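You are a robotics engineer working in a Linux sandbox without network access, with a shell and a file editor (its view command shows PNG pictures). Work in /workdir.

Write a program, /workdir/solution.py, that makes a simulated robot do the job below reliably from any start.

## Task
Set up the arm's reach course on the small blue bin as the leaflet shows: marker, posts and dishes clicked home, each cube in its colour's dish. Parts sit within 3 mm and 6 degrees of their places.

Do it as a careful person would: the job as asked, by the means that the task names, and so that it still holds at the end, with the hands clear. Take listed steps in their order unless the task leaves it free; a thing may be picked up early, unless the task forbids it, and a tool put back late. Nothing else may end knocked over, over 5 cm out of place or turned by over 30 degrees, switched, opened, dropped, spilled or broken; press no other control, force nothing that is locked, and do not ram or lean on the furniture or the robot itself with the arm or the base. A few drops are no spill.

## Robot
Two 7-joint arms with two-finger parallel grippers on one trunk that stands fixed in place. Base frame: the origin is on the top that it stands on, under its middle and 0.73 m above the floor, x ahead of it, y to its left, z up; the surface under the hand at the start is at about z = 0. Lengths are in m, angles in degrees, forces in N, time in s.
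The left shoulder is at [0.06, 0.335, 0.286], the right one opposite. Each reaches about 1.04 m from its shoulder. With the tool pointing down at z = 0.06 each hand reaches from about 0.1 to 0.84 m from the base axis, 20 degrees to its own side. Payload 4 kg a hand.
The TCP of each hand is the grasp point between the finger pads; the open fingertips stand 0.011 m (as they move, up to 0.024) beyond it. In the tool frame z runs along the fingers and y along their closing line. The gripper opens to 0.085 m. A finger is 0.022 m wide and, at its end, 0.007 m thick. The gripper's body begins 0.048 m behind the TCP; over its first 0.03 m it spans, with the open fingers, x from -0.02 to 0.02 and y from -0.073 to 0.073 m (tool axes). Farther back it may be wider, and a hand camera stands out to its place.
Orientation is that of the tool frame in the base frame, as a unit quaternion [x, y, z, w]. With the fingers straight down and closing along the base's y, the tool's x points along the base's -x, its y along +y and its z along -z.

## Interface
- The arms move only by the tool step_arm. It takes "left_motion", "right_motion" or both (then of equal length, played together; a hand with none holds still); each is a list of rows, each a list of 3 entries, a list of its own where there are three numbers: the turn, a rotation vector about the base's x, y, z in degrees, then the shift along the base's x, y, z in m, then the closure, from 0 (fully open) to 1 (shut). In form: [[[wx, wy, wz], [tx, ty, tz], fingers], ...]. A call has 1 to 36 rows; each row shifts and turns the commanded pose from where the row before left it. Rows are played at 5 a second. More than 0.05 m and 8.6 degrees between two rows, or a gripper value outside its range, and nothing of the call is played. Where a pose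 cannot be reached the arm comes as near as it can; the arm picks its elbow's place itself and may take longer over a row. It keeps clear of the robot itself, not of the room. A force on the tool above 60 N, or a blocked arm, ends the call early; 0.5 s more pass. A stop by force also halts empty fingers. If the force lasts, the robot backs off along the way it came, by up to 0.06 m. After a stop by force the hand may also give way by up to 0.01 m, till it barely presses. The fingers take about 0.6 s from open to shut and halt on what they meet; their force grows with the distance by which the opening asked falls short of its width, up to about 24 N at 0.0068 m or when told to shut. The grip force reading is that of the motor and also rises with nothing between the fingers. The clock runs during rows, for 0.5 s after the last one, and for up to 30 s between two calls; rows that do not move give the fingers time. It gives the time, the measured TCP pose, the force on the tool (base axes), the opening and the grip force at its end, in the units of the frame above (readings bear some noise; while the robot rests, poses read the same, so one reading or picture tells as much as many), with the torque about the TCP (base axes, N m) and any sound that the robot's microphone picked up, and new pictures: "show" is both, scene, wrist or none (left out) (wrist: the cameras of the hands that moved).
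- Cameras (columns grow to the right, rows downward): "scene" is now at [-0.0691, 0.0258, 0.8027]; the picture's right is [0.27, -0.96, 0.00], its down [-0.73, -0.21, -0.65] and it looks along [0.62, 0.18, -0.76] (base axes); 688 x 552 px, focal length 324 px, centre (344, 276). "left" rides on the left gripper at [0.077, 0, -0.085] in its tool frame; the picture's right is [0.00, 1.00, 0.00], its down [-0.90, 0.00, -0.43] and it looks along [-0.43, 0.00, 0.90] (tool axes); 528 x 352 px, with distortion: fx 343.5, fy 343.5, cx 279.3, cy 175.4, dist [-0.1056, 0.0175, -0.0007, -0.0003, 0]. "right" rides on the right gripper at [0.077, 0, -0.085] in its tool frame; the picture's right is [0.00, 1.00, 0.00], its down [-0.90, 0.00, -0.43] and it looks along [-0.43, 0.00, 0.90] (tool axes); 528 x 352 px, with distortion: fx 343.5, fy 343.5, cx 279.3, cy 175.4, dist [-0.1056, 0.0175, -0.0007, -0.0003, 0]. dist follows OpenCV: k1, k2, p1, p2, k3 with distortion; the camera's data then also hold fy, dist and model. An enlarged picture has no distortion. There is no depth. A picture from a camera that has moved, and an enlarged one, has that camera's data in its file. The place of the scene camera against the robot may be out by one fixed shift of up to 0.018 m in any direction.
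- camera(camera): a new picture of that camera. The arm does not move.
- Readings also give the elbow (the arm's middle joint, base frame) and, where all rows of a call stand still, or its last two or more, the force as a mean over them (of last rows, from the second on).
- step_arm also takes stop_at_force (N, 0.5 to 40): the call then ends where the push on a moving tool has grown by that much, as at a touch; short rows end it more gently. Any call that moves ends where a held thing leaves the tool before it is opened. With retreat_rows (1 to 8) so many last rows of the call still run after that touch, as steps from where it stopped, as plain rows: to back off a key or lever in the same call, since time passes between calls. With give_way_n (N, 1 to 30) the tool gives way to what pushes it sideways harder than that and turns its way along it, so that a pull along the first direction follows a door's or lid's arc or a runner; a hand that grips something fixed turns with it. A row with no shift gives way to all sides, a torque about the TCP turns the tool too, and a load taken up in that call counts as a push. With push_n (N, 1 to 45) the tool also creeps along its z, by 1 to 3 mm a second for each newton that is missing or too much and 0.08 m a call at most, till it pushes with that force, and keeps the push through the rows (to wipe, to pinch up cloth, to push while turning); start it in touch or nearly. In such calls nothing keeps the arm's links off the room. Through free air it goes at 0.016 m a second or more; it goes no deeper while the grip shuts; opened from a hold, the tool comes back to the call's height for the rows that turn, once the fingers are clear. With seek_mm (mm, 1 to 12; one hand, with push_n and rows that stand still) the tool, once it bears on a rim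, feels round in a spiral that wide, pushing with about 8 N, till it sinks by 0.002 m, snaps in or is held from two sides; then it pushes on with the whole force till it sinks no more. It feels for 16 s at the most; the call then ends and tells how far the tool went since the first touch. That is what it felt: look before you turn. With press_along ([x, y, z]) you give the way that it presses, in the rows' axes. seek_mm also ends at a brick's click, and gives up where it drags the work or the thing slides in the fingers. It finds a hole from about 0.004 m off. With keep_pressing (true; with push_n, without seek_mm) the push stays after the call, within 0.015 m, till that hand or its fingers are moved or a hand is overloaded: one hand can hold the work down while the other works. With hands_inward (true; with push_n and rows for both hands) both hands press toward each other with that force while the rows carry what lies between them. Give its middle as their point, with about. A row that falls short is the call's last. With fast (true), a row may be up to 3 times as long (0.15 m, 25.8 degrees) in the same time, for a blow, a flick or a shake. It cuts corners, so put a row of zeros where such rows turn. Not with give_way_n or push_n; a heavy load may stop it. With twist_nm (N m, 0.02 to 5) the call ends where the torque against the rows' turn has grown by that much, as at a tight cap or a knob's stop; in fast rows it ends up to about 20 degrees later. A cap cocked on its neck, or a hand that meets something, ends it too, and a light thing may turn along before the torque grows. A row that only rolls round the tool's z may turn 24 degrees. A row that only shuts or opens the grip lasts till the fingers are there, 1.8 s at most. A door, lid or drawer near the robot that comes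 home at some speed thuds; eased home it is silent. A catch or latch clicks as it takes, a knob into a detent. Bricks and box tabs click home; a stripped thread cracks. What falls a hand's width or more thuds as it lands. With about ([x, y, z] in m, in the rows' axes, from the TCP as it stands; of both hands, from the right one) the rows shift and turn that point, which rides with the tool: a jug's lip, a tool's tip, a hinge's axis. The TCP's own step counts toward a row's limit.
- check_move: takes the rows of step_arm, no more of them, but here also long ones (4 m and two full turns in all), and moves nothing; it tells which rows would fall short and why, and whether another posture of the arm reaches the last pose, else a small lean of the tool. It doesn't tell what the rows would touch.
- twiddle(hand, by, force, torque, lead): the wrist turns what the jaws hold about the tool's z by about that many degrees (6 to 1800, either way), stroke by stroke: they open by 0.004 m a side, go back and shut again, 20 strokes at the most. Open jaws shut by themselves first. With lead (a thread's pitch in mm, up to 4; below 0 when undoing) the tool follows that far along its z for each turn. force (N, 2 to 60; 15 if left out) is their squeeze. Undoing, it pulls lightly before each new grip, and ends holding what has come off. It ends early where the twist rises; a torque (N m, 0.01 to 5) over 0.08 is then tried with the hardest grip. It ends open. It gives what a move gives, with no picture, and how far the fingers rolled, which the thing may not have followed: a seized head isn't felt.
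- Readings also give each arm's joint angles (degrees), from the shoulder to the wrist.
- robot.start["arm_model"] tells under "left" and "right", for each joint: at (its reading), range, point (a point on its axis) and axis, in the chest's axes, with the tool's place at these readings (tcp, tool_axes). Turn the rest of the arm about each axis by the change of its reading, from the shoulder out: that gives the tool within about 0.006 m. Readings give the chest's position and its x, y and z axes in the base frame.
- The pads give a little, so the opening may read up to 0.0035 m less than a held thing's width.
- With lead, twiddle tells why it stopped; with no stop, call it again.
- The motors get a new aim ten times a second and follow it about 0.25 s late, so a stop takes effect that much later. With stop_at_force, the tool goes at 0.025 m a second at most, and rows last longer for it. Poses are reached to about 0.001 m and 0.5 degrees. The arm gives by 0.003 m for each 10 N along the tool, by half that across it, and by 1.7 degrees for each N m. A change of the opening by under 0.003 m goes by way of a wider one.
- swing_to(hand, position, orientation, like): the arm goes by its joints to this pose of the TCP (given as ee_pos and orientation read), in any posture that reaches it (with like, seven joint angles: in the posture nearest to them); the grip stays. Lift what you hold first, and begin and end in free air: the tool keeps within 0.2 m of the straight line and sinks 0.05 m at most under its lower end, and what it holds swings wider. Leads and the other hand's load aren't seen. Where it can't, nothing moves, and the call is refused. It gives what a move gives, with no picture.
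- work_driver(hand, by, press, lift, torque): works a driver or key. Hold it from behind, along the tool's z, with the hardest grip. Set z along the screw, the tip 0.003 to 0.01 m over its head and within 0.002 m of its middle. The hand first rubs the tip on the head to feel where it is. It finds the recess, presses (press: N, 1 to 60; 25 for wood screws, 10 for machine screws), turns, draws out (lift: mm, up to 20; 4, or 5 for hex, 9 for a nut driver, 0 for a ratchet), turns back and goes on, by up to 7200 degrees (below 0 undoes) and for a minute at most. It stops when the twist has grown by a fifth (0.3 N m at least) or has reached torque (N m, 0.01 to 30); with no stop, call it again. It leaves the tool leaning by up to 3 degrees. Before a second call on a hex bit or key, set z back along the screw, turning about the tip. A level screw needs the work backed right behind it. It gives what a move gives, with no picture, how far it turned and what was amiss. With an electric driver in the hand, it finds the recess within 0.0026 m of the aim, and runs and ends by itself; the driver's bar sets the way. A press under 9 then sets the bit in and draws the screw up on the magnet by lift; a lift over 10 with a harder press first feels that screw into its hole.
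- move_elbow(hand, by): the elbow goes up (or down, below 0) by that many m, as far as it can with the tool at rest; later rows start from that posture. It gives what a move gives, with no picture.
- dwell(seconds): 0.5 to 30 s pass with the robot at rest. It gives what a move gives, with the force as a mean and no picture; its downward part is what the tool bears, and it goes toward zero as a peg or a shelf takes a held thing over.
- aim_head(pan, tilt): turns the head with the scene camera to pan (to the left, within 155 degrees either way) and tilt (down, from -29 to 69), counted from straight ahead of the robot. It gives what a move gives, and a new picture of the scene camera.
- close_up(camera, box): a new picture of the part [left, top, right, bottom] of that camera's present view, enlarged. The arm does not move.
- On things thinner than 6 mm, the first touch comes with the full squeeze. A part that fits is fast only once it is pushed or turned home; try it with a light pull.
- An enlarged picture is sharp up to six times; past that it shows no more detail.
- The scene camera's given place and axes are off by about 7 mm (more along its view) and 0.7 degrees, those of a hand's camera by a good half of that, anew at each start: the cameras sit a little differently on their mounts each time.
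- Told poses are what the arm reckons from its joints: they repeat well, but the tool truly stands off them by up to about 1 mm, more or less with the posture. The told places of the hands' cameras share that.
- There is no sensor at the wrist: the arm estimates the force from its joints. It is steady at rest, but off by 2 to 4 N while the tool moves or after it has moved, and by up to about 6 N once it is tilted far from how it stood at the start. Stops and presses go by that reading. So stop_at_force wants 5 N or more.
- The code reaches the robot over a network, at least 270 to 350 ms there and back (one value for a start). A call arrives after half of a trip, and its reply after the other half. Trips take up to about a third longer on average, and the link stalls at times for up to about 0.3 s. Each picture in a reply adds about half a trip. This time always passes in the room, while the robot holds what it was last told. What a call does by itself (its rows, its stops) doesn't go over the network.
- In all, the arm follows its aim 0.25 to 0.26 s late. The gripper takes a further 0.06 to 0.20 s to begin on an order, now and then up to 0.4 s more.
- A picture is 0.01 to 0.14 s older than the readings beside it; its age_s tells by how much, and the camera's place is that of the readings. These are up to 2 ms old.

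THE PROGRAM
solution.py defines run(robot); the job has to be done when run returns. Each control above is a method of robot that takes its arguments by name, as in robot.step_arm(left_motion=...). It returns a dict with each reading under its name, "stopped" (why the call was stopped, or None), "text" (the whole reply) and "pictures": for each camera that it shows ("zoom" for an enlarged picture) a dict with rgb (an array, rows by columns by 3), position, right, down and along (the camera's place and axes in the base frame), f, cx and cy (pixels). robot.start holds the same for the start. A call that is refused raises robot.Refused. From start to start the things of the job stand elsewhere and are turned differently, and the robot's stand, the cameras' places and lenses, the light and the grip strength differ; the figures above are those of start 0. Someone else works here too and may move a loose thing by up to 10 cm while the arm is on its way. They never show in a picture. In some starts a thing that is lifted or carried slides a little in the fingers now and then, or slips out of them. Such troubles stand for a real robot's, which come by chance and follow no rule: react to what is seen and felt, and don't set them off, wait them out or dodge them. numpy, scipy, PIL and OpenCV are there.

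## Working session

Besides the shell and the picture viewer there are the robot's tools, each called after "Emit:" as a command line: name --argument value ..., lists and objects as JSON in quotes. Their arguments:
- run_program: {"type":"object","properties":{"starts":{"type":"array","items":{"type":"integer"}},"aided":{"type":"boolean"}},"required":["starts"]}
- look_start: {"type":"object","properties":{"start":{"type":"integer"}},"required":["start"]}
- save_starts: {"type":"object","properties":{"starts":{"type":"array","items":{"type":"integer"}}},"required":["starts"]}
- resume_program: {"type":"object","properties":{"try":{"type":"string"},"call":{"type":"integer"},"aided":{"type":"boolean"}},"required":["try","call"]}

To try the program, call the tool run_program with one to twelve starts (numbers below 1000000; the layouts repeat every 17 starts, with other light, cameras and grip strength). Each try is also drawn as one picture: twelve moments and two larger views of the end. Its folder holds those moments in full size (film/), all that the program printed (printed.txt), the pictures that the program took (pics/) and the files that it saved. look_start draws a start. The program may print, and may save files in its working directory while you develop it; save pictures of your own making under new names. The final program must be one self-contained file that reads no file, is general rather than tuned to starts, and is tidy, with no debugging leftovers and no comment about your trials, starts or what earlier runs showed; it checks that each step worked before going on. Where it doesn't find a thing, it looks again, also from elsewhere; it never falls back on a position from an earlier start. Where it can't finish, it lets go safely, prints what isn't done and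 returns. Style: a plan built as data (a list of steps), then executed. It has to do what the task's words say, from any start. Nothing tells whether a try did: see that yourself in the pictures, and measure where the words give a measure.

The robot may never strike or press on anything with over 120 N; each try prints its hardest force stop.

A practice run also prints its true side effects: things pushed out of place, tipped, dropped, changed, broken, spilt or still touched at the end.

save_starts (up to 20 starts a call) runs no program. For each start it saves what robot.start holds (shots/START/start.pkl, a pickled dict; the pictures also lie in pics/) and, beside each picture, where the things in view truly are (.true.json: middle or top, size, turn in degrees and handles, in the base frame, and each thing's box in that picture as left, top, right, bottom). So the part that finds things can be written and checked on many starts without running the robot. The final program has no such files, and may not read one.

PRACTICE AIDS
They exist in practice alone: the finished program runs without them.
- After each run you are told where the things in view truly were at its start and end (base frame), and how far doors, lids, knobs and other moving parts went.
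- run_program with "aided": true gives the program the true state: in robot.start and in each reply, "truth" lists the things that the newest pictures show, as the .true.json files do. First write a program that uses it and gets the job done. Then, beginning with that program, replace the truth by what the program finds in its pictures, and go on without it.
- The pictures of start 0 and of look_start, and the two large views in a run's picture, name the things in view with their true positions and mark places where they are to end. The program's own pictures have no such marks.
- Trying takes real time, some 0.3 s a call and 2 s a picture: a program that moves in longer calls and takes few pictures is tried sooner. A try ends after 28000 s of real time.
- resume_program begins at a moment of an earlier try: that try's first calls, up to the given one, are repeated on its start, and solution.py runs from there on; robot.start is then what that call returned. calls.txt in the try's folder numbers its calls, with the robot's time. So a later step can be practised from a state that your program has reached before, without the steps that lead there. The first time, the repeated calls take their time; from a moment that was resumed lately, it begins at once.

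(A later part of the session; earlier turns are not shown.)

```bash
cd /workdir && cat src/10_head.py src/30_plan.py
```

```text
"""Sets up the reach course on the small blue bin.

The job is a list of steps (build_plan) that Job carries out. Every part is found by fitting its shape
to the hand camera's pictures, and is checked after the grip, over its place and after the release.
Poses are 4 x 4 matrices in the base frame; a part's own frame has its origin in the middle of its
lower end and z along its axis. Lengths are in m.
"""
import itertools
from collections import namedtuple

import cv2
import numpy as np
from scipy.optimize import least_squares
from scipy.sparse.csgraph import dijkstra
from scipy.spatial import Delaunay
from scipy.spatial.distance import cdist
from scipy.spatial.transform import Rotation

# The leaflet's course: (column, row) of each hole, counted from the plate's middle by a reader who has
# the yellow stripe nearest. Columns grow to the right, rows away from the stripe.
MARKER_HOLE = (1, -2)
POST_HOLES = {"yellow": (-1, -1), "green": (1, 0), "orange": (-1, 1), "pink": (0, 2)}
TOLERANCE, TURN_TOLERANCE = 0.003, 6

# The kit's measures.
PITCH = np.array([0.045, 0.046])
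HOLES = np.array([[i * PITCH[0], j * PITCH[1], 0] for i in range(-1, 2) for j in range(-2, 3)])
PLATE_TOP, RIM_TOP, LID_FLOOR, HOLDER_TOP = 0.133, 0.128, 0.117, 0.018
STRIPE = np.array([[x, y, 0] for x in np.linspace(-0.066, 0.066, 11) for y in (-0.121, -0.111, -0.101)])
BIN_HALF, PLATE_HALF = (0.111, 0.165), (0.066, 0.121)
PEG, PIN, DISH_FLOOR, DISH_TOP, CUBE = 0.012, 0.010, 0.018, 0.024, 0.031
POST_BODY = {"yellow": 0.028, "green": 0.042, "orange": 0.056, "pink": 0.070}
LEAFLET_HALF, LEAFLET_DEPTH, LEAFLET_TOP, LEAFLET_LEAN = 0.21, 0.195, 0.268, np.radians(27)

# Colours: hue and its tolerance (degrees), and the saturations at which a pixel begins to count,
# counts in full, and is too strong to count.
Colour = namedtuple("Colour", "hue tolerance faint full strong")
PLASTIC = {"yellow": Colour(50, 15, 0.25, 0.50, 2), "green": Colour(135, 32, 0.18, 0.38, 2),
           "orange": Colour(23, 14, 0.42, 0.60, 2), "pink": Colour(325, 30, 0.15, 0.32, 2)}
PAPER = {"yellow": Colour(49, 22, 0.10, 0.24, 0.68), "green": Colour(130, 40, 0.06, 0.15, 0.52),
         "orange": Colour(25, 16, 0.12, 0.26, 0.68), "pink": Colour(330, 32, 0.08, 0.20, 2)}
WOOD, BLUE, WHITE = Colour(30, 16, 0.12, 0.24, 0.58), Colour(203, 20, 0.35, 0.55, 2), None

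# The hand, in the tool frame.
FULL_OPENING, FINGER_HALF = 0.0853, 0.011
CAMERA_PLACE = np.array([0.077, 0, -0.085])
CAMERA_AXES = np.array([[0, 1, 0], [-0.9025, 0, -0.4307], [-0.4307, 0, 0.9025]]).T
TOOL_DOWN = np.diag([-1.0, 1.0, -1.0])
UP = np.array([0.0, 0.0, 1.0])
AROUND = np.array([[1, 0, 0], [-1, 0, 0], [0, 1, 0], [0, -1, 0]])
RANDOM = np.random.default_rng(0)

# The way to and from a part, how far the fingers open to let it go, and the tool's greatest lean (degrees).
LIFT, BACK, LET_GO, STEEPEST = 0.025, 0.075, 0.011, 70

# Square grips: how much wider than the part the fingers open, and how much higher than usual they take it.
# Rough grips, which only serve to fetch a part out of a corner, open by more.
Style = namedtuple("Style", "spare higher")
STYLES = (Style(0.016, 0), Style(0.009, 0.004))
ROUGH_SPARES = (0.012, 0.022, 0.032)

# The cost of a rough grip beyond which the part is rather pushed out of its corner first.
AWKWARD = 10

# The tilts (degrees) at which a part that has fallen can lie on the level.
LYING = {"marker": (90, 47, 180), "post": (90,), "dish": (47, 180, 90), "cube": (), "holder": ()}

# The levels on which a part with a peg can stand, and how deep it is sunk in them.
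STANDS = ((0, 0), (HOLDER_TOP, PEG), (HOLDER_TOP, 0), (LID_FLOOR, 0), (PLATE_TOP, PEG), (PLATE_TOP, 0))

# Forces (N) that feel for a seat, that find a peg's hole, that click a part home and that overcome a stiff catch.
FEEL, PROBE, CLICK, STIFF = 6, 11, 17, 27

# Where a part is tried around its aim while it meets the rim of its seat: a honeycomb, from the middle outward.
NUDGES = sorted((0.0015 * np.array([i + j / 2, 0.866 * j])
                 for i in range(-2, 3) for j in range(-2, 3) if abs(i + j) <= 2),
                key=lambda nudge: np.hypot(nudge[0], 1.1 * nudge[1]))

# Scores of a sighting: enough to follow a known part, to take it for found, to reach for it,
# and to be certain of it and of the way up in which it rests.
FOLLOWED, FOUND, SURE, CERTAIN = 0.30, 0.42, 0.60, 0.78


class Setback(Exception):
    """An attempt that did not work out and may be tried again."""


# ---------------------------------------------------------------- geometry

def unit(vector):
    vector = np.asarray(vector, float)
    return vector / np.maximum(np.linalg.norm(vector, axis=-1, keepdims=True), 1e-12)


def wrap(angle):
    return (angle + np.pi) % (2 * np.pi) - np.pi


def ramp(value, low, high):
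    return np.clip((value - low) / (high - low), 0, 1)


def make_pose(rotation=np.eye(3), place=(0, 0, 0)):
    rotation, place = np.asarray(rotation, float), np.asarray(place, float)
    pose = np.zeros(np.broadcast_shapes(rotation.shape[:-2], place.shape[:-1]) + (4, 4))
    pose[..., :3, :3], pose[..., :3, 3], pose[..., 3, 3] = rotation, place, 1
    return pose


def turn(axis, angle):
    """Rotation matrices about 'x', 'y' or 'z' for angles (radians) of any shape."""
    angle = np.asarray(angle, float)
    vectors = angle.reshape(-1, 1) * np.eye(3)["xyz".index(axis)]
    return Rotation.from_rotvec(vectors).as_matrix().reshape(angle.shape + (3, 3))


def level_pose(x, y, z, yaw):
    return make_pose(turn("z", yaw), np.stack(np.broadcast_arrays(x, y, z), -1))


def yaw_of(pose):
    return np.arctan2(pose[..., 1, 0], pose[..., 0, 0])


def tilt_of(pose):
    return np.degrees(np.arccos(np.clip(pose[..., 2, 2], -1, 1)))


def shifted(pose, by):
    return make_pose(pose[..., :3, :3], pose[..., :3, 3] + by)


def to_world(pose, points):
    """Points of a frame in the base frame; several poses give one set of points each."""
    place = pose[..., :3, 3] if pose.ndim == 2 else pose[..., None, :3, 3]
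    return np.asarray(points) @ pose[..., :3, :3].swapaxes(-1, -2) + place


def to_local(pose, points):
    return (np.asarray(points) - pose[:3, 3]) @ pose[:3, :3]


def beyond(*excesses):
    """The signed distance from a shape, given how far points lie past its faces in square directions."""
    return np.sqrt(sum(np.maximum(excess, 0) ** 2 for excess in excesses)) + np.minimum(np.maximum.reduce(excesses), 0)


class Round:
    """Cylinders (bottom, top, radius) on one axis. The second is the body, with rings drawn on its top."""

    def __init__(self, *cylinders, rings=()):
        self.cylinders, self.rings = cylinders, rings
        self.low, self.high, self.radius = cylinders[min(1, len(cylinders) - 1)]
        self.middle = np.array([0, 0, (self.low + self.high) / 2])
        self.height = cylinders[-1][1]
        self.spins = np.radians(np.arange(0, 360, 15))

    def distance(self, points):
        radial = np.hypot(points[..., 0], points[..., 1])
        return np.minimum.reduce([beyond(radial - radius, np.abs(points[..., 2] - (low + high) / 2) - (high - low) / 2)
                                  for low, high, radius in self.cylinders])

    def edges(self, eye):
        """Points on the edges as seen from eye, the edges' directions, and which belong to the body."""
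        found = []
        circles = [(z, radius, index == 1) for index, (low, high, radius) in enumerate(self.cylinders)
                   for z in (low, high) if index == 1 or z in (0, self.height)]
        for z, radius, body in circles + [(self.high, radius, True) for radius in self.rings]:
            for angle in np.linspace(0, 2 * np.pi, int(10 + 1300 * radius), endpoint=False):
                cos, sin = np.cos(angle), np.sin(angle)
                found.append((radius * cos, radius * sin, z, -sin, cos, 0, body))
        for index, (low, high, radius) in enumerate(self.cylinders):
            if np.hypot(*eye[:2]) > radius:
                half = np.arccos(radius / np.hypot(*eye[:2]))
                for angle in np.arctan2(eye[1], eye[0]) + np.array([-half, half]):
                    found += [(radius * np.cos(angle), radius * np.sin(angle), z, 0, 0, 1, index == 1)
                              for z in np.arange(low + 0.0015, high - 0.001, 0.0025)]
        found = np.array(found)
        return found[:, :3], found[:, 3:6], found[:, 6] > 0


class Block:
    """A box that stands on its origin."""

    def __init__(self, half_x, half_y, height):
        self.half = np.array([half_x, half_y, height / 2])
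        self.low, self.high, self.radius, self.height = 0.0, height, half_x, height
        self.middle = np.array([0, 0, height / 2])
        self.spins = np.radians(np.arange(0, 360, 90))

    def distance(self, points):
        return beyond(*(np.abs(points[..., k] - self.middle[k]) - self.half[k] for k in range(3)))

    def edges(self, eye):
        points, directions = [], []
        for axis in range(3):
            for signs in itertools.product((-1, 1), repeat=2):
                for along in np.linspace(-0.75, 0.75, int(5 + 120 * self.half[axis])):
                    points.append(np.insert(np.array(signs, float), axis, along) * self.half + self.middle)
                    directions.append(np.eye(3)[axis])
        return np.array(points), np.array(directions), np.ones(len(points), bool)


class Balls:
    def __init__(self, centres, radii):
        self.centres, self.radii = centres, radii

    def distance(self, points):
        return (cdist(points.reshape(-1, 3), self.centres) - self.radii).min(1).reshape(points.shape[:-1])


class Tub:
    """The bin: rounded, narrower below and recessed at its sides, with a rim round its lid and a latch at each end."""

    @staticmethod
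    def distance(points):
        x, y, z = np.abs(points[..., 0]), np.abs(points[..., 1]), points[..., 2]
        taper = 0.008 + (0.013 + 0.004 * (y < 0.055)) * ramp(z, 0.1, 0)
        rim, wall = (beyond(x - BIN_HALF[0] + inset + radius, y - BIN_HALF[1] + inset + radius) - radius
                     for inset, radius in ((0, 0.035), (taper, 0.030)))
        return np.minimum.reduce([beyond(wall, z - LID_FLOOR),
                                  beyond(np.abs(rim + 0.01) - 0.01, np.abs(z - RIM_TOP + 0.012) - 0.012),
                                  beyond(x - 0.04, y - BIN_HALF[1] - 0.012, np.abs(z - 0.105) - 0.012)])


class Easel:
    """The leaflet on its stand: x along its lower edge, y from that edge to the back."""

    @staticmethod
    def distance(points):
        x, y, z = np.moveaxis(points, -1, 0)
        face = z * np.sin(LEAFLET_LEAN) - y * np.cos(LEAFLET_LEAN)
        return np.maximum.reduce([face, np.abs(x) - LEAFLET_HALF, y - LEAFLET_DEPTH, z - LEAFLET_TOP])

    @staticmethod
    def on_sheet(spots):
        across, up = np.moveaxis(np.asarray(spots, float), -1, 0)
        return np.stack([across, up * np.sin(LEAFLET_LEAN), up * np.cos(LEAFLET_LEAN)], -1)


class Part:
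    """A thing on the table. A part of the course also knows what carries it, and where."""

    def __init__(self, name, kind, shape, colour, base=None, seat=(0, 0, 0)):
        self.name, self.kind, self.shape, self.colour = name, kind, shape, colour
        self.base, self.seat = base, np.array(seat, float)
        self.width = CUBE if kind == "cube" else 2 * shape.radius
        self.pegged = kind in ("marker", "post")
        self.entry = {"dish": PIN, "cube": DISH_TOP - DISH_FLOOR}.get(kind, PEG)
        self.pose = None
        self.score = 0.0
        self.lead = 0.0
        self.last_place = None
        self.ruled_out = []
        self.failed_picks = []
        self.attempts = 0
        self.vain_searches = 0
        self.propped = False
        self.seated = False
        self.home = False

    @property
    def middle(self):
        return to_world(self.pose, self.shape.middle)

    @property
    def strayed(self):
        """Whether the part has ever been lost or let go, so that it may lie any way up."""
        return self.last_place is not None

    @property
    def sure(self):
        """Whether the sighting is good enough for a grip."""
        return self.score >= SURE

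    def flipped(self, pose):
        """The pose with the part end for end and its body where it was."""
        return pose @ make_pose(turn("y", np.pi), 2 * self.shape.middle)

    def overlaps(self, other):
        return self.shape.distance(to_local(self.pose, other.middle)) < 0.5 * other.shape.radius

    def assume(self, pose, score, propped=False):
        """Takes a new pose, of which no earlier view tells anything."""
        self.pose, self.score, self.propped, self.lead = pose, score, propped, 0.0

    def lose(self, last_pose, still_in_the_way=False):
        """Notes that the part has to be looked for. Its last pose may stay as something to keep clear of."""
        self.last_place = to_world(last_pose, self.shape.middle)
        self.pose = last_pose if still_in_the_way else None
        self.score, self.seated, self.home = 0.0, False, False

    def forget(self, mistaken_pose=None):
        """Drops a sighting that has not held up. Where it was shown to be mistaken, the part isn't sought again."""
        if mistaken_pose is not None:
            self.ruled_out.append(to_world(mistaken_pose, self.shape.middle))
        self.pose, self.score, self.seated = None, 0.0, False


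def build_kit():
    """The course's parts by name, in the order of the leaflet's steps, the low ones first."""
    peg = (0, PEG, 0.005)
    marker = Round(peg, (PEG, 0.030, 0.016), rings=(0.0112, 0.0051))
    dish = Round((0, 0.015, 0.013), (0.015, DISH_TOP, 0.0265), rings=(0.0235,))
    cube = Block(0.015, 0.015, CUBE)
    posts, dishes, cubes = [], [], []
    for colour, hole in POST_HOLES.items():
        top = PEG + POST_BODY[colour]
        post = Round(peg, (PEG, top, 0.0075), (top, top + PIN, 0.004))
        posts.append(Part(f"{colour} post", "post", post, PLASTIC[colour], None, (*PITCH * hole, -PEG)))
        dishes.append(Part(f"{colour} dish", "dish", dish, PLASTIC[colour], posts[-1], (0, 0, top)))
        cubes.append(Part(f"{colour} cube", "cube", cube, PAPER[colour], dishes[-1], (0, 0, DISH_FLOOR)))
    first = Part("start marker", "marker", marker, WHITE, None, (*PITCH * MARKER_HOLE, -PEG))
    return {part.name: part for part in [first] + posts + dishes + cubes}


# Margin is the least gap that the hand keeps; the fingertips may come that near a floor without cost.
Obstacle = namedtuple("Obstacle", "shape pose margin floor")
TABLE = Obstacle(Block(3, 3, 0.5), make_pose(place=(0, 0, -0.5)), 0.001, True)
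LOW_AIR = Obstacle(Block(3, 3, 0.555), make_pose(place=(0, 0, -0.5)), 0, False)
UNSEEN = Obstacle(Block(3, 3, 0.5 + LEAFLET_TOP), make_pose(place=(0, 0, -0.5)), 0, False)
STAND = [Obstacle(Block(0.095, 0.035, 0.125), make_pose(place=(-0.03, 0, 0)), 0.005, False),
         Obstacle(Block(0.055, 0.055, 0.07), np.eye(4), 0.003, False),
         Obstacle(Block(0.03, 0.018, 0.68), make_pose(turn("y", -0.19), (0, 0, 0.1)), 0.010, False),
< truncated lines 325-675 >
... * ramp(roomy, 0.018, 0) ** 2 + ramp(carried, 0.008, 0) + 2.0 * blind
                                 + ramp(room[usable], 0.35, 0.06), np.inf)
    return costs + RANDOM.random(len(costs)) * np.clip(part.attempts - 2, 0, 3), joints[:, -1]


def can_serve(move, world, part, leeway):
    """Whether there is room for the hand and the part on the way to and from the move's pick."""
    return serving_costs(move.arm, world, part, move.pick[None], move.grip[None], move.jaws, leeway)[0][0] < np.inf


def spun(part, pose):
    """The poses that look the same as this one and keep the y axis, along which the fingers close, level."""
    poses = pose @ make_pose(turn("z", part.shape.spins))
    return poses[np.abs(poses[:, 2, 1]) < 0.3]


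# Pick and place are tool poses; grip is the part's pose in the tool frame. Jaws tells the fingers' opening
# on the part and on the way to it.
Move = namedtuple("Move", "cost arm pick grip jaws place")
Jaws = namedtuple("Jaws", "shut open")
SHUT = Jaws(0, 0)


def jaws_for(width, spare=LET_GO):
    return Jaws(width, min(width + spare, FULL_OPENING))


def off_floor(tools, floor, opening, reach, least=0.0):
    """The tool poses, raised till the fingertips' corners clear the floor, and by least in any case."""
    corners = [(x, side * opening / 2, reach) for x in (-FINGER_HALF, FINGER_HALF) for side in (-1, 1)]
    short = floor + 0.002 - to_world(tools, corners)[..., 2].min(-1)
    return shifted(tools, np.maximum(short, least)[..., None] * UP)


def contact(shape, grips, reach):
    """How much of a part's body lies between the pads, as a share of what makes a full grip."""
    x, _, z = np.moveaxis(to_world(grips, np.linspace(shape.low, shape.high, 40)[:, None] * UP), -1, 0)
    padded = (np.abs(x) < FINGER_HALF) & (z < reach) & (z > reach - 0.037)
    return padded.mean(-1) * (shape.high - shape.low) / min(shape.high - shape.low, 0.016)


def best_picks(arm, world, part, joints, tools, grips, costs, jaws, leeway=0.0):
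    """From each column of a table of tool poses, the cheapest that clears the part and its surroundings."""
    hand = np.concatenate([finger_balls(jaws.open) + (0, 0, 0, 0.005 - leeway), body_balls(jaws.open)])
    free = (part.shape.distance(to_world(np.linalg.inv(grips), hand[:, :3])) - hand[:, 3]).min(-1)
    tried = np.isfinite(costs) & (free > -0.003) & (tilt_of(tools) > 179 - STEEPEST)
    hand = np.concatenate([finger_balls(jaws.open), body_balls(jaws.open)])
    for item in world.things(without=part):
        tried[tried] = clearance([item], to_world(tools[tried], hand[:, :3]), hand[:, 3])[0] > -leeway
    costs = np.where(tried, costs + 0.8 * np.radians(180 - tilt_of(tools)) ** 2, np.inf)
    for failed in part.failed_picks:
        alike = np.einsum("...ij,ij->...j", tools[..., :3, :3], failed[:3, :3])
        near = np.linalg.norm((tools - failed)[..., :3, 3], axis=-1) < 0.035
        costs += near * (2.0 * (np.abs(alike[..., 1]) > 0.85) + 2.0 * (alike.sum(-1) > 2.5))
    if tried.any():
        serving, postures = serving_costs(arm, world, part, tools[tried], grips[tried], jaws, leeway)
        costs[tried] += serving + 0.25 * np.abs(postures - joints).max(1) + 0.1 * np.abs(postures[:, 6])
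    return [Move(costs[best, k], arm, tools[best, k], grips[best, k], jaws, None)
            for k, best in enumerate(costs.argmin(0)) if costs[best, k] < np.inf]


def square_picks(arm, world, part, joints, pose):
    """For each style and each lean of the tool against the part, the best way to take it at a pose."""
    shape, reach, bases = part.shape, finger_reach(part.width), spun(part, pose)[:, None]
    leans = np.radians(np.arange(-180, 180, 10))
    rotations = TOOL_DOWN @ turn("y", leans)
    lowest = {"dish": 0.005, "cube": 0.011}.get(part.kind, max(PEG + 0.004, shape.height - 0.046))
    heights = np.where(np.cos(leans) > 0.2, lowest + 0.010 * np.cos(leans) + FINGER_HALF * np.abs(np.sin(leans)),
                       shape.middle[2])
    usual = bases @ make_pose(rotations, heights[:, None] * UP - (reach - 0.010) * rotations[:, :, 2])
    for spare, higher in STYLES if len(bases) else ():
        tools = off_floor(usual, world.floor(to_world(pose, shape.middle)), part.width + spare, reach, higher)
        grips = np.linalg.inv(tools) @ bases
        held = contact(shape, grips, reach)
        costs = 2 * ramp(held, 1, 0.5) + 8 * np.abs(bases[..., 2, 1]) + 1.2 * (leans - 0.1) ** 2 + 200 * higher
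        costs = np.where(held > 0.5, costs, np.inf)
        yield from best_picks(arm, world, part, joints, tools, grips, costs, jaws_for(part.width, spare))


def end_picks(arm, world, part, joints, pose):
    """Ways to take a short lying post by its ends. They need no room at its sides."""
    length = part.shape.height
    if part.kind != "post" or abs(pose[2, 2]) > 0.2 or length > FULL_OPENING - 0.006:
        return []
    leans, offsets = np.meshgrid(np.radians(np.arange(-60, 61, 5)), np.linspace(-0.008, 0.008, 5))
    yaws = np.arctan2(pose[1, 2], pose[0, 2]) + np.radians([90, -90])
    rotations = np.concatenate(turn("z", yaws)[:, None, None] @ TOOL_DOWN @ turn("y", leans))
    offsets = np.tile(offsets, (2, 1))
    middle, reach = to_world(pose, length / 2 * UP), finger_reach(length)
    places = middle + offsets[..., None] * rotations[..., 0] - (reach - 0.005) * rotations[..., 2]
    tools = off_floor(make_pose(rotations, places), world.floor(middle), length, reach)
    costs = 100 * np.abs(offsets) + AWKWARD * (length + 0.012 > FULL_OPENING)
    return best_picks(arm, world, part, joints, tools, np.linalg.inv(tools) @ pose, costs, jaws_for(length, 0.012),
                      leeway=0.002)


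def rough_picks(arm, world, part, joints, pose):
    """Ways to get a piece of the part's body between the fingers, however it is turned against them."""
    shape, reach = part.shape, finger_reach(part.width)
    extents = np.array([np.pi, 1.05, 0.5, 0.008, (shape.high - shape.low) / 2 * (part.kind == "post")])
    for spare in (spare for spare in ROUGH_SPARES if part.width + spare <= FULL_OPENING):
        yaws, leans, rolls, offsets, alongs = RANDOM.uniform(-1, 1, (5, 400, 12)) * extents[:, None, None]
        rotations = turn("z", yaws) @ TOOL_DOWN @ turn("y", leans) @ turn("x", rolls)
        middles = to_world(pose, shape.middle + alongs[..., None] * UP)
        places = middles + offsets[..., None] * rotations[..., 0] - (reach - 0.004) * rotations[..., 2]
        tools = off_floor(make_pose(rotations, places), world.floor(middles), part.width + spare, reach)
        grips = np.linalg.inv(tools) @ pose
        held = contact(shape, grips, reach)
        costs = (3 * ramp(held, 1, 0.3) + 3 * np.abs(rolls) + 100 * np.abs(offsets) + 30 * np.abs(alongs)
                 + 3 * np.abs(grips[..., 1, 2]) + 60 * spare)
        yield from best_picks(arm, world, part, joints, tools, grips, np.where(held > 0.3, costs, np.inf),
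                              jaws_for(part.width, spare), leeway=0.001)


def shoving_ways(world, part, pose):
    """The level directions in which a part that is in no hole can be pushed, each with the lengths that have room.

    A lying post is pushed lengthwise, rolled, or pushed along the bin's side, which then guides it.
    """
    middle, outline = to_world(pose, part.shape.middle), to_world(pose, part.shape.edges(UP)[0])
    walls = [item for item in world.things(without=part) if not item.floor or item.shape is world.holder.shape]
    bearings = yaw_of(world.plate) + np.radians(np.arange(0, 360, 30))
    if part.kind == "post" and abs(pose[2, 2]) < 0.5:
        bearings = np.append(bearings[3::6], np.arctan2(pose[1, 2], pose[0, 2]) + np.radians([0, 90, 180, 270]))
    lengths = np.arange(0, 0.28, 0.01)
    for way in turn("z", bearings)[:, :, 0]:
        path = lengths[:, None] * way
        gaps = gap(walls, outline + path[:, None]).min(1)
        borne = world.on_known_table(middle + path) & (world.floor(middle + path) > world.floor(middle) - 0.02)
        free = np.logical_and.accumulate(borne & (gaps > min(gaps[0], 0) - 0.008))
        if free[3] and outline[:, 2].min() > world.floor(middle) - 0.008:
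            yield way, lengths[3:][free[3:]][::4]


def shoves(arm, world, part, joints, pose):
    """Ways to push the part with shut fingers."""
    middle, outline = to_world(pose, part.shape.middle), to_world(pose, part.shape.edges(UP)[0])
    extents, reach = np.array([np.pi, 1.05, 0.6, 0.006]), finger_reach(0)
    for way, lengths in shoving_ways(world, part, pose):
        yaws, leans, rolls, offsets = RANDOM.uniform(-1, 1, (4, 100, 30)) * extents[:, None, None]
        rolls *= RANDOM.random(rolls.shape)
        rotations = turn("z", yaws) @ TOOL_DOWN @ turn("y", leans) @ turn("x", rolls)
        rear = outline[outline @ way < (outline @ way).min() + 0.002].mean(0)
        tips = np.append(rear[:2], middle[2]) - 0.017 * way + offsets[..., None] * np.cross(UP, way)
        places = tips - (reach - 0.002) * rotations[..., 2]
        tools = off_floor(make_pose(rotations, places), world.floor(middle), 0.014, reach)
        moves = best_picks(arm, world, part, joints, tools, np.linalg.inv(tools) @ pose,
                           3 * np.abs(rolls) + 300 * np.abs(offsets), SHUT, leeway=0.001)
        costs, picks, grips = (np.array([getattr(move, name) for move in moves]) for name in ("cost", "pick", "grip"))
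        for length in lengths if moves else ():
            for travel in (length - 0.011, length + 0.009):
                costs += serving_costs(arm, world, part, shifted(picks, travel * way), grips, SHUT, 0.001)[0] / 8
            best = costs.argmin()
            if costs[best] < np.inf:
                yield moves[best]._replace(cost=costs[best], place=shifted(picks[best], travel * way))


def place_options(move, world, part, goals):
    """The move, completed for each of the goals that it can serve. The cheapest come first."""
    tools = goals @ np.linalg.inv(move.grip)
    tools = tools[tilt_of(tools) > 179 - STEEPEST]
    if not len(tools):
        return []
    grips = np.broadcast_to(move.grip, tools.shape)
    costs, postures = serving_costs(move.arm, world, part, tools, grips, jaws_for(move.jaws.shut))
    costs += 0.2 * np.abs(postures - move.arm.inverse(move.pick[None])[0]).max(1)
    return [move._replace(cost=move.cost + costs[k], place=tools[k]) for k in np.argsort(costs) if costs[k] < np.inf]


def direct_move(picks, world, part):
    """The cheapest of the picks that can take the part straight to its place and keep that in view, or None."""
    best = None
    for pick in picks:
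        if best is not None and pick.cost > best.cost:
            break
        if -45 < np.degrees(np.arctan2(pick.grip[0, 2], -pick.grip[2, 2])) < 65:
            for move in place_options(pick, world, part, spun(part, world.landing(part)))[:1]:
                best = move if best is None or move.cost < best.cost else best
    return best


def side_moves(picks, world, part, rotations):
    """Moves that set the part down on a free spot of the table in one of the orientations, turned any way.

    The more upright it ends, the earlier the move comes.
    """
    if not picks:
        return []
    cells = table_cells(world)
    cells = cells[world.on_known_table(cells)]
    room = gap(world.things(without=part), cells + 0.015 * UP)
    costs = 3 * ramp(room, 0.10, 0.04) + 4 * np.linalg.norm(cells - picks[0].pick[:3, 3], axis=1)
    spots = []
    for k in np.argsort(costs):
        if room[k] > 0.04 and len(spots) < 4 and all(np.linalg.norm(cells[k] - other) > 0.07 for other in spots):
            spots.append(cells[k])
    rotations = [turn("z", yaw) @ rotation for yaw in np.radians(np.arange(0, 360, 30)) for rotation in rotations]
    goals = [resting_pose(part.shape, rotation, cell) for cell in spots for rotation in rotations]
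    goals = np.reshape(goals, (-1, 4, 4))
    moves = [move for pick in picks[:36] for move in place_options(pick, world, part, goals)[:3]]
    return sorted(moves, key=lambda move: move.cost + tilt_of(move.place @ move.grip) / 12)


def set_down_rotations(part, most=180):
    """The orientations, tilted by less than most, in which a part may be set down. A dish on edge falls on its hub."""
    tilts = {"cube": [0], "dish": [0, 47, -47, 75, -75, 90, -90]}.get(part.kind, [0, 90, -90])
    return turn("y", np.radians([tilt for tilt in tilts if abs(tilt) < max(most, 1)]))


def can_carry(move, world, part):
    """Whether there is a route for the held part from the pick to the place."""
    hand = np.concatenate([finger_balls(move.jaws.shut), body_balls(move.jaws.shut), load_balls(part, move.grip)])
    ends = move.arm.inverse(approach(np.array([move.pick, move.place]))[:, -1])[0]
    return Router(move.arm, world.obstacles(move.arm, without=part), hand, *ends).route() is not None


def table_cells(world):
    """Points 3 cm apart on what is level around the plate."""
    x, y = np.mgrid[-0.6:0.6:0.03, -0.6:0.6:0.03].reshape(2, -1)
    cells = to_world(world.plate, np.column_stack([x, y, 0 * x]))
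    cells[:, 2] = world.floor(cells)
    return cells[world.in_workplace(cells)]


def best_view(arm, world, hand, joints, target, distance, points, weights, earlier, facing):
    """The tool pose whose camera looks at target and sees the most weight of the points from the front, or None.

    It keeps to small moves, or, with earlier views given, to turns unlike theirs.
    """
    sides = [(0, 0)] + list(itertools.product(np.radians(np.arange(0, 360, 45)), np.radians([18, 36])))
    rolls = turn("z", np.radians(np.arange(0, 360, 30)))
    obstacles, covers = world.obstacles(arm), world.fixtures()
    best, best_worth = None, 0
    for bearing, lean in sides:
        rotations = turn("z", bearing) @ turn("y", lean) @ TOOL_DOWN @ rolls @ turn("x", np.radians(-7))
        eye = target + distance * turn("z", bearing) @ turn("y", lean) @ UP
        tools = make_pose(rotations, eye) @ np.linalg.inv(make_pose(CAMERA_AXES, CAMERA_PLACE))
        postures, room = arm.inverse(tools)
        usable = (room > 0.1) & (clearance(obstacles, *arm.balls(postures, hand, tools))[0] > 0.015)
        if not usable.any():
            continue
        x, y, depth = np.moveaxis((points - eye) @ rotations, -1, 0)
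        framed = (np.abs(x) < 0.68 * depth) & (np.abs(y) < 0.45 * depth) & (depth < 0.6)
        past_fingers = (y < 0.17 * depth) | (np.abs(x) < 0.28 * depth)
        seen = (framed & past_fingers & ~hidden(covers, points, eye)) @ weights / weights.sum()
        worth = seen * (unit(eye - target) @ facing) * (1 - 0.06 * np.abs(postures - joints).max(1))
        if len(earlier):
            alike = np.einsum("nij,mij->nm", tools[:, :3, :3], np.array(earlier)[:, :3, :3]).max(1)
            worth = seen * (0.2 + np.arccos(np.clip((alike - 1) / 2, 0, 1)))
        if (worth * usable).max() > best_worth:
            best, best_worth = tools[(worth * usable).argmax()], (worth * usable).max()
    return best
```

```bash
cd /workdir && sed -n 322,431p src/10_head.py && sed -n 1,250p src/30_plan.py
```

```text
STAND = [Obstacle(Block(0.095, 0.035, 0.125), make_pose(place=(-0.03, 0, 0)), 0.005, False),
         Obstacle(Block(0.055, 0.055, 0.07), np.eye(4), 0.003, False),
         Obstacle(Block(0.03, 0.018, 0.68), make_pose(turn("y", -0.19), (0, 0, 0.1)), 0.010, False),
         Obstacle(Block(0.09, 0.09, 0.22), make_pose(place=(-0.10, 0, 0.70)), 0.015, False)]

# The borders of the workplace, counted from the bin's foot: the wall behind the leaflet and the next table's stands.
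BORDERS = [Obstacle(Block(3, 1, 2), make_pose(place=(0, 1.68, 0)), 0, False),
           Obstacle(Block(1, 1, LEAFLET_TOP), make_pose(place=(1.46, 1.08, 0)), 0, False)]


class World:
    """What is known of the room."""

    def __init__(self, parts):
        self.parts = parts
        self.plate = None
        self.leaflet = None
        self.holder = Part("post holder", "holder", Block(0.024, 0.140, HOLDER_TOP), WOOD)
        self.arm_bases = []
        self.stay_high = True
        self.table_spots = []

    def move_plate(self, pose):
        """Takes a new pose of the plate; what sits on it goes along."""
        for part in self.parts.values():
            if part.seated:
                part.pose = pose @ np.linalg.inv(self.plate) @ part.pose
        self.plate = pose

    @property
    def foot(self):
        """The plate's frame, lowered to the table."""
        return shifted(self.plate, -UP * self.plate[2, 3])

    def goal(self, part):
        """The part's place as the leaflet has it."""
        return (self.plate if part.base is None else self.goal(part.base)) @ make_pose(place=part.seat)

    def landing(self, part):
        """The part's place on what carries it, as that stands now."""
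        base = self.plate if part.base is None else part.base.pose
        return make_pose(self.plate[:3, :3], to_world(base, part.seat))

    def offset(self, part):
        """How far the part is from its place: the shift of its middle, and its turn in degrees."""
        error = np.linalg.inv(self.goal(part)) @ part.pose
        twist = abs(np.degrees(wrap(4 * yaw_of(error))) / 4) * (part.kind == "cube")
        return np.linalg.norm(to_world(error, part.shape.middle) - part.shape.middle), np.hypot(tilt_of(error), twist)

    def fixtures(self, without=None):
        """The obstacles that stay where they are: the robot's stand, the bin, the leaflet and the course so far."""
        found = STAND + self.arm_bases
        if self.leaflet is not None:
            found.append(Obstacle(Easel, self.leaflet, 0.008, False))
        if self.plate is not None:
            found.append(Obstacle(Block(*PLATE_HALF, self.plate[2, 3]), self.foot, 0.001, True))
            found.append(Obstacle(Tub, self.foot, 0.001, False))
        for part in [self.holder] + [part for part in self.parts.values() if part.home]:
            if part.pose is not None and part is not without:
                carries = part is self.holder or (without is not None and part is without.base)
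                found.append(Obstacle(part.shape, part.pose, 0.001 if carries else 0.002, carries))
        return found

    def things(self, without=None):
        """The fixtures and the loose parts."""
        return self.fixtures(without) + [Obstacle(part.shape, part.pose, 0.002, False) for part in self.parts.values()
                                         if part.pose is not None and not part.home and part is not without]

    def obstacles(self, arm, without=None):
        """All that an arm has to keep clear of."""
        borders = [] if self.plate is None else [item._replace(pose=self.foot @ item.pose) for item in BORDERS]
        return [UNSEEN if self.stay_high else TABLE, arm.other_arm] + borders + self.things(without)

    def in_workplace(self, points):
        """Whether a part may be at the points: not far from the bin, beyond the table's edge or across the next one."""
        x, y, _ = np.moveaxis(to_local(self.plate, points), -1, 0)
        return (np.hypot(x, y) < 0.6) & (x < 0.43) & (y > -0.28)

    def on_known_table(self, points):
        """Whether the points lie among spots where something has been seen to stand."""
        return Delaunay(np.array(self.table_spots)[:, :2]).find_simplex(points[..., :2]) >= 0

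    def floor(self, points):
        """The height of what lies under the points. Those that are low enough may be under the bin's rim."""
        points = np.asarray(points, float)
        height = np.zeros(points.shape[:-1])
        tiers = [(self.holder.pose, self.holder.shape.half[:2], HOLDER_TOP),
                 (self.plate, BIN_HALF, LID_FLOOR), (self.plate, PLATE_HALF, PLATE_TOP)]
        for pose, half, top in tiers:
            if pose is not None:
                over = (np.abs(to_local(pose, points)[..., :2]) < half).all(-1) & (points[..., 2] > top - 0.02)
                height = np.where(over, top, height)
        return height

    def floors_at(self, point):
        """The heights of what lies under a point or right beside it."""
        return self.floor(point + 0.005 * AROUND)


def gap(obstacles, points):
    return np.minimum.reduce([item.shape.distance(to_local(item.pose, points)) for item in obstacles])


def hidden(obstacles, points, eye, depth=0.001):
    """Whether an obstacle stands between each of the points and the eye."""
    steps = np.concatenate([np.arange(0.0005, 0.03, 0.004), np.arange(0.03, 0.35, 0.009)])
    steps = np.minimum(steps, np.linalg.norm(eye - points, axis=-1)[..., None])
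    lines = points[..., None, :] + steps[..., None] * unit(eye - points)[..., None, :]
    return (gap(obstacles, lines) < -depth).any(-1)


# ---------------------------------------------------------------- planning

class Arm:
    """One arm's kinematics, from the model that the robot tells, and the mount of its camera."""

    def __init__(self, start, side):
        model = start["arm_model"][side]
        axes, origin = np.array(start["chest axes"]).T, np.array(start["chest position"])
        self.side = side
        self.mount = np.zeros(7)
        self.calibrated = False
        self.other_arm = None
        self.casts = []
        self.grip_middles = [0.0]
        self.told = np.radians(model["at"])
        self.limits = np.radians(model["range"]).T
        self.points = np.array(model["point"]) @ axes.T + origin
        self.axes = unit(np.array(model["axis"]) @ axes.T)
        self.tool = make_pose(Rotation.from_matrix(axes @ np.array(model["tool_axes"]).T).as_matrix(),
                              axes @ model["tcp"] + origin)
        tool, points, axes = (values[0] for values in self.forward(np.zeros((1, 7))))
        self.signs = np.sign(axes[:, 1] + axes[:, 2])
        self.stretched = tool[:3, :3]
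        self.shoulder = np.append(points[0, :2], points[1, 2])
        self.upper, self.fore, self.hand = np.diff([*points[1::2, 2], tool[2, 3]])
        outward = np.sign(self.shoulder[1])
        self.parking = make_pose(turn("z", np.radians(-120 * outward)) @ TOOL_DOWN, (0.24, 0.62 * outward, 0.40))
        self.parked = self.inverse(self.parking[None])[0]

    def forward(self, joints):
        """Tool poses, points on the joints and the joints' axes for rows of joint angles."""
        rotation, shift = np.tile(np.eye(3), (len(joints), 1, 1)), np.zeros((len(joints), 3))
        points, axes = [], []
        for point, axis, angle in zip(self.points, self.axes, (joints - self.told).T):
            points.append(rotation @ point + shift)
            axes.append(rotation @ axis)
            rotation = rotation @ Rotation.from_rotvec(angle[:, None] * axis).as_matrix()
            shift = points[-1] - rotation @ point
        return make_pose(rotation, shift) @ self.tool, np.stack(points, 1), np.stack(axes, 1)

    def inverse(self, tools):
        """Joint angles with the elbow up for rows of tool poses, and the room (radians) left to the limits."""
        aims = tools[:, :3, 3].copy()
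        for _ in range(3):
            reach = aims - self.hand * tools[:, :3, 2] - self.shoulder
            bend = np.arccos(np.clip(((reach ** 2).sum(1) - self.upper ** 2 - self.fore ** 2)
                                     / (2 * self.upper * self.fore), -1, 1))
            pan = np.arctan2(reach[:, 1], reach[:, 0])
            lift = (np.arctan2(np.hypot(reach[:, 0], reach[:, 1]), reach[:, 2])
                    - np.arctan2(self.fore * np.sin(bend), self.upper + self.fore * np.cos(bend)))
            wrist = (turn("z", pan) @ turn("y", lift + bend)).swapaxes(1, 2) @ tools[:, :3, :3] @ self.stretched.T
            pitch = np.arccos(np.clip(wrist[:, 2, 2], -1, 1))
            joints = self.signs * np.stack([pan, lift, 0 * pan, bend, np.arctan2(wrist[:, 1, 2], wrist[:, 0, 2]),
                                            pitch, np.arctan2(wrist[:, 2, 1], -wrist[:, 2, 0])], 1)
            misses = tools[:, :3, 3] - self.forward(joints)[0][:, :3, 3]
            aims += misses
        room = np.minimum(joints - self.limits[0], self.limits[1] - joints).min(1)
        room = np.minimum.reduce([room, pitch - np.radians(12), bend - np.radians(12)])
        return joints, np.where(np.linalg.norm(misses, axis=1) < 0.008, room, -1)

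    def balls(self, joints, hand, tools=None):
        """Centres (a set for each row of joints) and radii of the hand's balls, then of the arm's."""
        found, points, _ = self.forward(joints)
        shoulder, elbow, wrist = (points[:, None, k] for k in (1, 3, 5))
        shares = np.linspace(0.4, 1, 5)[:, None], np.linspace(0.15, 1, 7)[:, None]
        centres = [to_world(found if tools is None else tools, hand[:, :3]),
                   shoulder + shares[0] * (elbow - shoulder), elbow + shares[1] * (wrist - elbow)]
        return np.concatenate(centres, 1), np.concatenate([hand[:, 3], [0.05] * 4, [0.07], [0.05] * 6, [0.06]])


def finger_reach(opening):
    """How far the fingertips stand beyond the TCP."""
    return np.sqrt(0.057 ** 2 - (opening / 2 - 0.0051) ** 2) - 0.032


def both_sides(balls):
    balls = np.array(balls, float)
    return np.concatenate([balls, balls[balls[:, 1] > 0] * (1, -1, 1, 1)])


def finger_balls(opening):
    """Balls (x, y, z, radius in the tool frame) that cover the fingers."""
    half, tip = opening / 2, finger_reach(opening)
    pads = [(x, half + 0.0035, tip - back, 0.0037) for x in (-0.0075, 0, 0.0075) for back in (0.0035, 0.015, 0.028)]
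    return both_sides(pads + [(0, half + 0.008, tip - back, 0.007) for back in (0.014, 0.027)])


def body_balls(opening):
    """Balls that cover the rest of the hand and its cameras."""
    half, tip = opening / 2, finger_reach(opening)
    links = [(x, half + 0.008, tip - 0.044, 0.011) for x in (-0.006, 0.006)]
    links += list(np.linspace((0, half + 0.024, tip - 0.05, 0.012), (0, 0.060, -0.08, 0.014), 4))
    palm = [(0, 0.015, -0.068, 0.021), (0, 0.025, -0.09, 0.022), (-0.042, 0, -0.095, 0.019), (-0.042, 0, -0.112, 0.019)]
    stem = [(0, 0, z, 0.043) for z in np.linspace(-0.125, -0.265, 5)]
    cameras = [(0.081, 0, -0.098, 0.024), (0.055, 0, -0.112, 0.012), *((0.062, y, -0.155, 0.023) for y in (0, 0.03))]
    return both_sides(links + palm + stem + cameras)


def hand_hulls(opening):
    """Sets of corners (tool frame) around the pads, knuckles and links, which the hand's camera can't see past."""
    half, tip = opening / 2, finger_reach(opening)
    pad = [(half + out, tip - back) for out in (0, 0.008) for back in (0.0005, 0.038)]
    knuckle = [(half + out, tip - back) for out, back in ((0.007, 0.012), (0.016, 0.019), (0.021, 0.04), (0.002, 0.038),
                                                          (0.001, 0.06), (0.02, 0.06))]
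    link = [(half + 0.010, tip - 0.042), (half + 0.028, tip - 0.042), (0.075, -0.075), (half + 0.005, tip - 0.07)]
    return [np.array([(x, side * y, z) for x in (-FINGER_HALF, FINGER_HALF) for y, z in corners])
            for corners in (pad, knuckle, link) for side in (-1, 1)]


def load_balls(part, grip):
    """Small balls on a held part; grip is its pose in the tool frame."""
    points = to_world(grip, part.shape.edges(np.array([1.0, 0, 0]))[0][::3])
    return np.concatenate([points, np.full(points.shape[:-1] + (1,), 0.002)], -1)


def clearance(obstacles, centres, radii, fingers=0):
    """The least gap beyond the margins for each set of balls, and the same but for fingers near a floor."""
    least = roomy = np.full(centres.shape[:-2], np.inf)
    for item in obstacles:
        gaps = item.shape.distance(to_local(item.pose, centres)) - radii - item.margin
        least = np.minimum(least, gaps.min(-1))
        roomy = np.minimum(roomy, gaps[..., fingers * item.floor:].min(-1))
    return least, roomy


class Router:
    """Finds postures that lead clear of everything from start to goal. Barred lists (from, to) pairs to leave out."""

    def __init__(self, arm, obstacles, hand, start, goal, barred=()):
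        self.arm, self.obstacles, self.hand, self.barred = arm, obstacles + [LOW_AIR], hand, barred
        self.ends = np.array([start, goal])
        self.tools = arm.forward(self.ends)[0]
        self.slack = self.gaps(self.ends) - 0.002
        self.limits = arm.limits + [[0.05], [-0.05]]

    def route(self):
        """The route over postures near the straight way, or else through a narrow passage; None if there is none."""
        raised, room = self.arm.inverse(np.concatenate([shifted(self.tools, UP * z) for z in (0.04, 0.08, 0.15, 0.25)]))
        lifted = [np.linspace(*self.ends, 7) - np.eye(7)[1] * angle for angle in (0.15, 0.3, 0.5)]
        scattered = np.repeat(lifted[1], 12, 0) + RANDOM.normal(0, 0.3, (84, 7))
        nodes = np.clip(np.concatenate([raised[room > 0.05], *lifted, scattered]), *self.limits)
        route = self.shortest(nodes[self.free(nodes)])
        return self.passage() if route is None else route

    def gaps(self, joints):
        return clearance(self.obstacles, *self.arm.balls(joints, self.hand))[0]

    def free(self, joints):
        """Whether postures keep their distance from everything. Near the route's ends, less will do."""
        away = cdist(self.arm.forward(joints)[0][:, :3, 3], self.tools[:, :3, 3])
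        return self.gaps(joints) >= np.minimum((self.slack + 0.2 * away).min(1), 0.02)

    def clear(self, first, second):
        return (not any(np.abs(np.array(pair) - [first, second]).max() < 0.05 for pair in self.barred)
                and self.free(np.linspace(first, second, int(3 + np.abs(second - first).sum() / 0.03))).all())

    def shortest(self, nodes):
        """The shortest clear route over some of the nodes, or None."""
        nodes = np.concatenate([self.ends, nodes])
        places = self.arm.forward(nodes)[0][:, :3, 3]
        lengths = (0.3 + cdist(nodes, nodes, "chebyshev") + 0.15 * cdist(nodes, nodes, "cityblock")
                   + 3 * cdist(places, places))
        checked = {}
        while len(checked) < 200:
            before = dijkstra(lengths, indices=0, return_predecessors=True)[1]
            if before[1] < 0:
                break
            route = [1]
            while route[0] != 0:
                route.insert(0, before[route[0]])
            for leg in zip(route, route[1:]):
                checked[leg] = checked.get(leg) or self.clear(*nodes[list(leg)])
                if not checked[leg]:
                    lengths[leg] = np.inf
                    break
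            else:
                return nodes[route]
        return None

    def passage(self):
        """Grows a tree of free postures from each end till they meet. Gives the route through them, or None."""
        trees = [[[end]] for end in self.ends]
        for side in (0, 1) * 125:
            own, other = (np.array([branch[-1] for branch in trees[k]]) for k in (side, 1 - side))
            joining = np.argsort(cdist(other, own).min(1) + RANDOM.uniform(0, 0.5, len(other)))[:3]
            around = RANDOM.choice(np.concatenate([own, other]), 9) + RANDOM.normal(0, (1, 1, 0, 1, 1, 1, 0.5), (9, 7))
            aims = np.concatenate([other[joining], np.clip(around, *self.limits)])
            roots = cdist(aims, own).argmin(1)
            shares = np.minimum(1, 0.9 / (np.abs(aims - own[roots]).sum(1, keepdims=True) + 1e-9))
            lines = np.linspace(own[roots], own[roots] + shares * (aims - own[roots]), 21, axis=1)[:, 1:]
            counts = self.free(lines.reshape(-1, 7)).reshape(len(aims), -1).cumprod(1).sum(1)
            for k, (root, line, count) in enumerate(zip(roots, lines, counts)):
                if k < len(joining) and count == len(line) and shares[k] == 1:
                    return self.shortened((trees[side][root] + trees[1 - side][joining[k]][::-1])[::1 - 2 * side])
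                if count > 2:
                    trees[side].append(trees[side][root] + [line[count - 2]])
        return None

    def shortened(self, route):
        """The route without the postures that can be skipped."""
        kept = [0]
        while kept[-1] < len(route) - 1:
            skips = (k for k in range(len(route) - 1, kept[-1] + 1, -1) if self.clear(route[kept[-1]], route[k]))
            kept.append(next(skips, kept[-1] + 1))
        return np.array(route)[kept]


def approach(tools):
    """The way out from tool poses: up by LIFT, then back along the fingers to the hover pose.

    Near the table, where nothing sits in a hole, the way up slants back too, which clears the bin's sloping wall.
    """
    up = LIFT * np.array([0, 0.5, 1, 1, 1, 1])[:, None]
    back = BACK / 3 * np.array([0, 0, 0, 1, 2, 3])[:, None]
    tools = tools[..., None, :, :]
    slant = 0.4 * ramp(tools[..., 2, 3:], 0.028, 0.020) * tools[..., :3, 2] * (1, 1, 0)
    return shifted(tools, up * (UP - slant) - back * tools[..., :3, 2])


def serving_costs(arm, world, part, tools, grips, jaws, leeway=0.0):
    """How awkward it is to take or leave the part at each tool pose; infinite where it can't be done.

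    From the third attempt at a part on, chance has a say, so that a way that keeps failing is given up.
    """
    ways = approach(tools)
    count = ways.shape[1]
    joints, room = arm.inverse(ways.reshape(-1, 4, 4))
    joints, room = joints.reshape(-1, count, 7), room.reshape(-1, count).min(1)
    usable = (room > 0.06 - 25 * leeway) & (np.ptp(joints, axis=1).max(1) < 0.9)
    costs = np.full(len(tools), np.inf)
    if usable.any():
        ways, grips, obstacles = ways[usable], grips[usable], world.obstacles(arm, without=part)
        fingers = np.concatenate([finger_balls(jaws.shut), finger_balls(jaws.open)])
        hand = np.concatenate([fingers, body_balls(jaws.open)])
        balls = arm.balls(joints[usable].reshape(-1, 7), hand, ways.reshape(-1, 4, 4))
        least, roomy = (gaps.reshape(-1, count).min(1) for gaps in clearance(obstacles, *balls, len(fingers)))
        load = to_world(ways @ grips[:, None], load_balls(part, np.eye(4))[:, :3])
        resting = np.clip(clearance([item for item in obstacles if not item.floor], load[:, 0], 0.001)[0], -0.004, 0)
        carried = clearance(obstacles, load[:, 2:], 0.001)[0].min(1) - resting if jaws != SHUT else 1
        middles = to_world(ways[:, 0] @ grips, part.shape.middle[None])[:, 0]
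        blind = sum(hidden(obstacles, middles, to_world(ways[:, k], CAMERA_PLACE[None])[:, 0]) for k in (2, -1))
        costs[usable] = np.where((least > -leeway) & (carried > -4 * leeway),
                                 2.5 * ramp(roomy, 0.018, 0) ** 2 + ramp(carried, 0.008, 0) + 2.0 * blind
                                 + ramp(room[usable], 0.35, 0.06), np.inf)
    return costs + RANDOM.random(len(costs)) * np.clip(part.attempts - 2, 0, 3), joints[:, -1]


def can_serve(move, world, part, leeway):
    """Whether there is room for the hand and the part on the way to and from the move's pick."""
```

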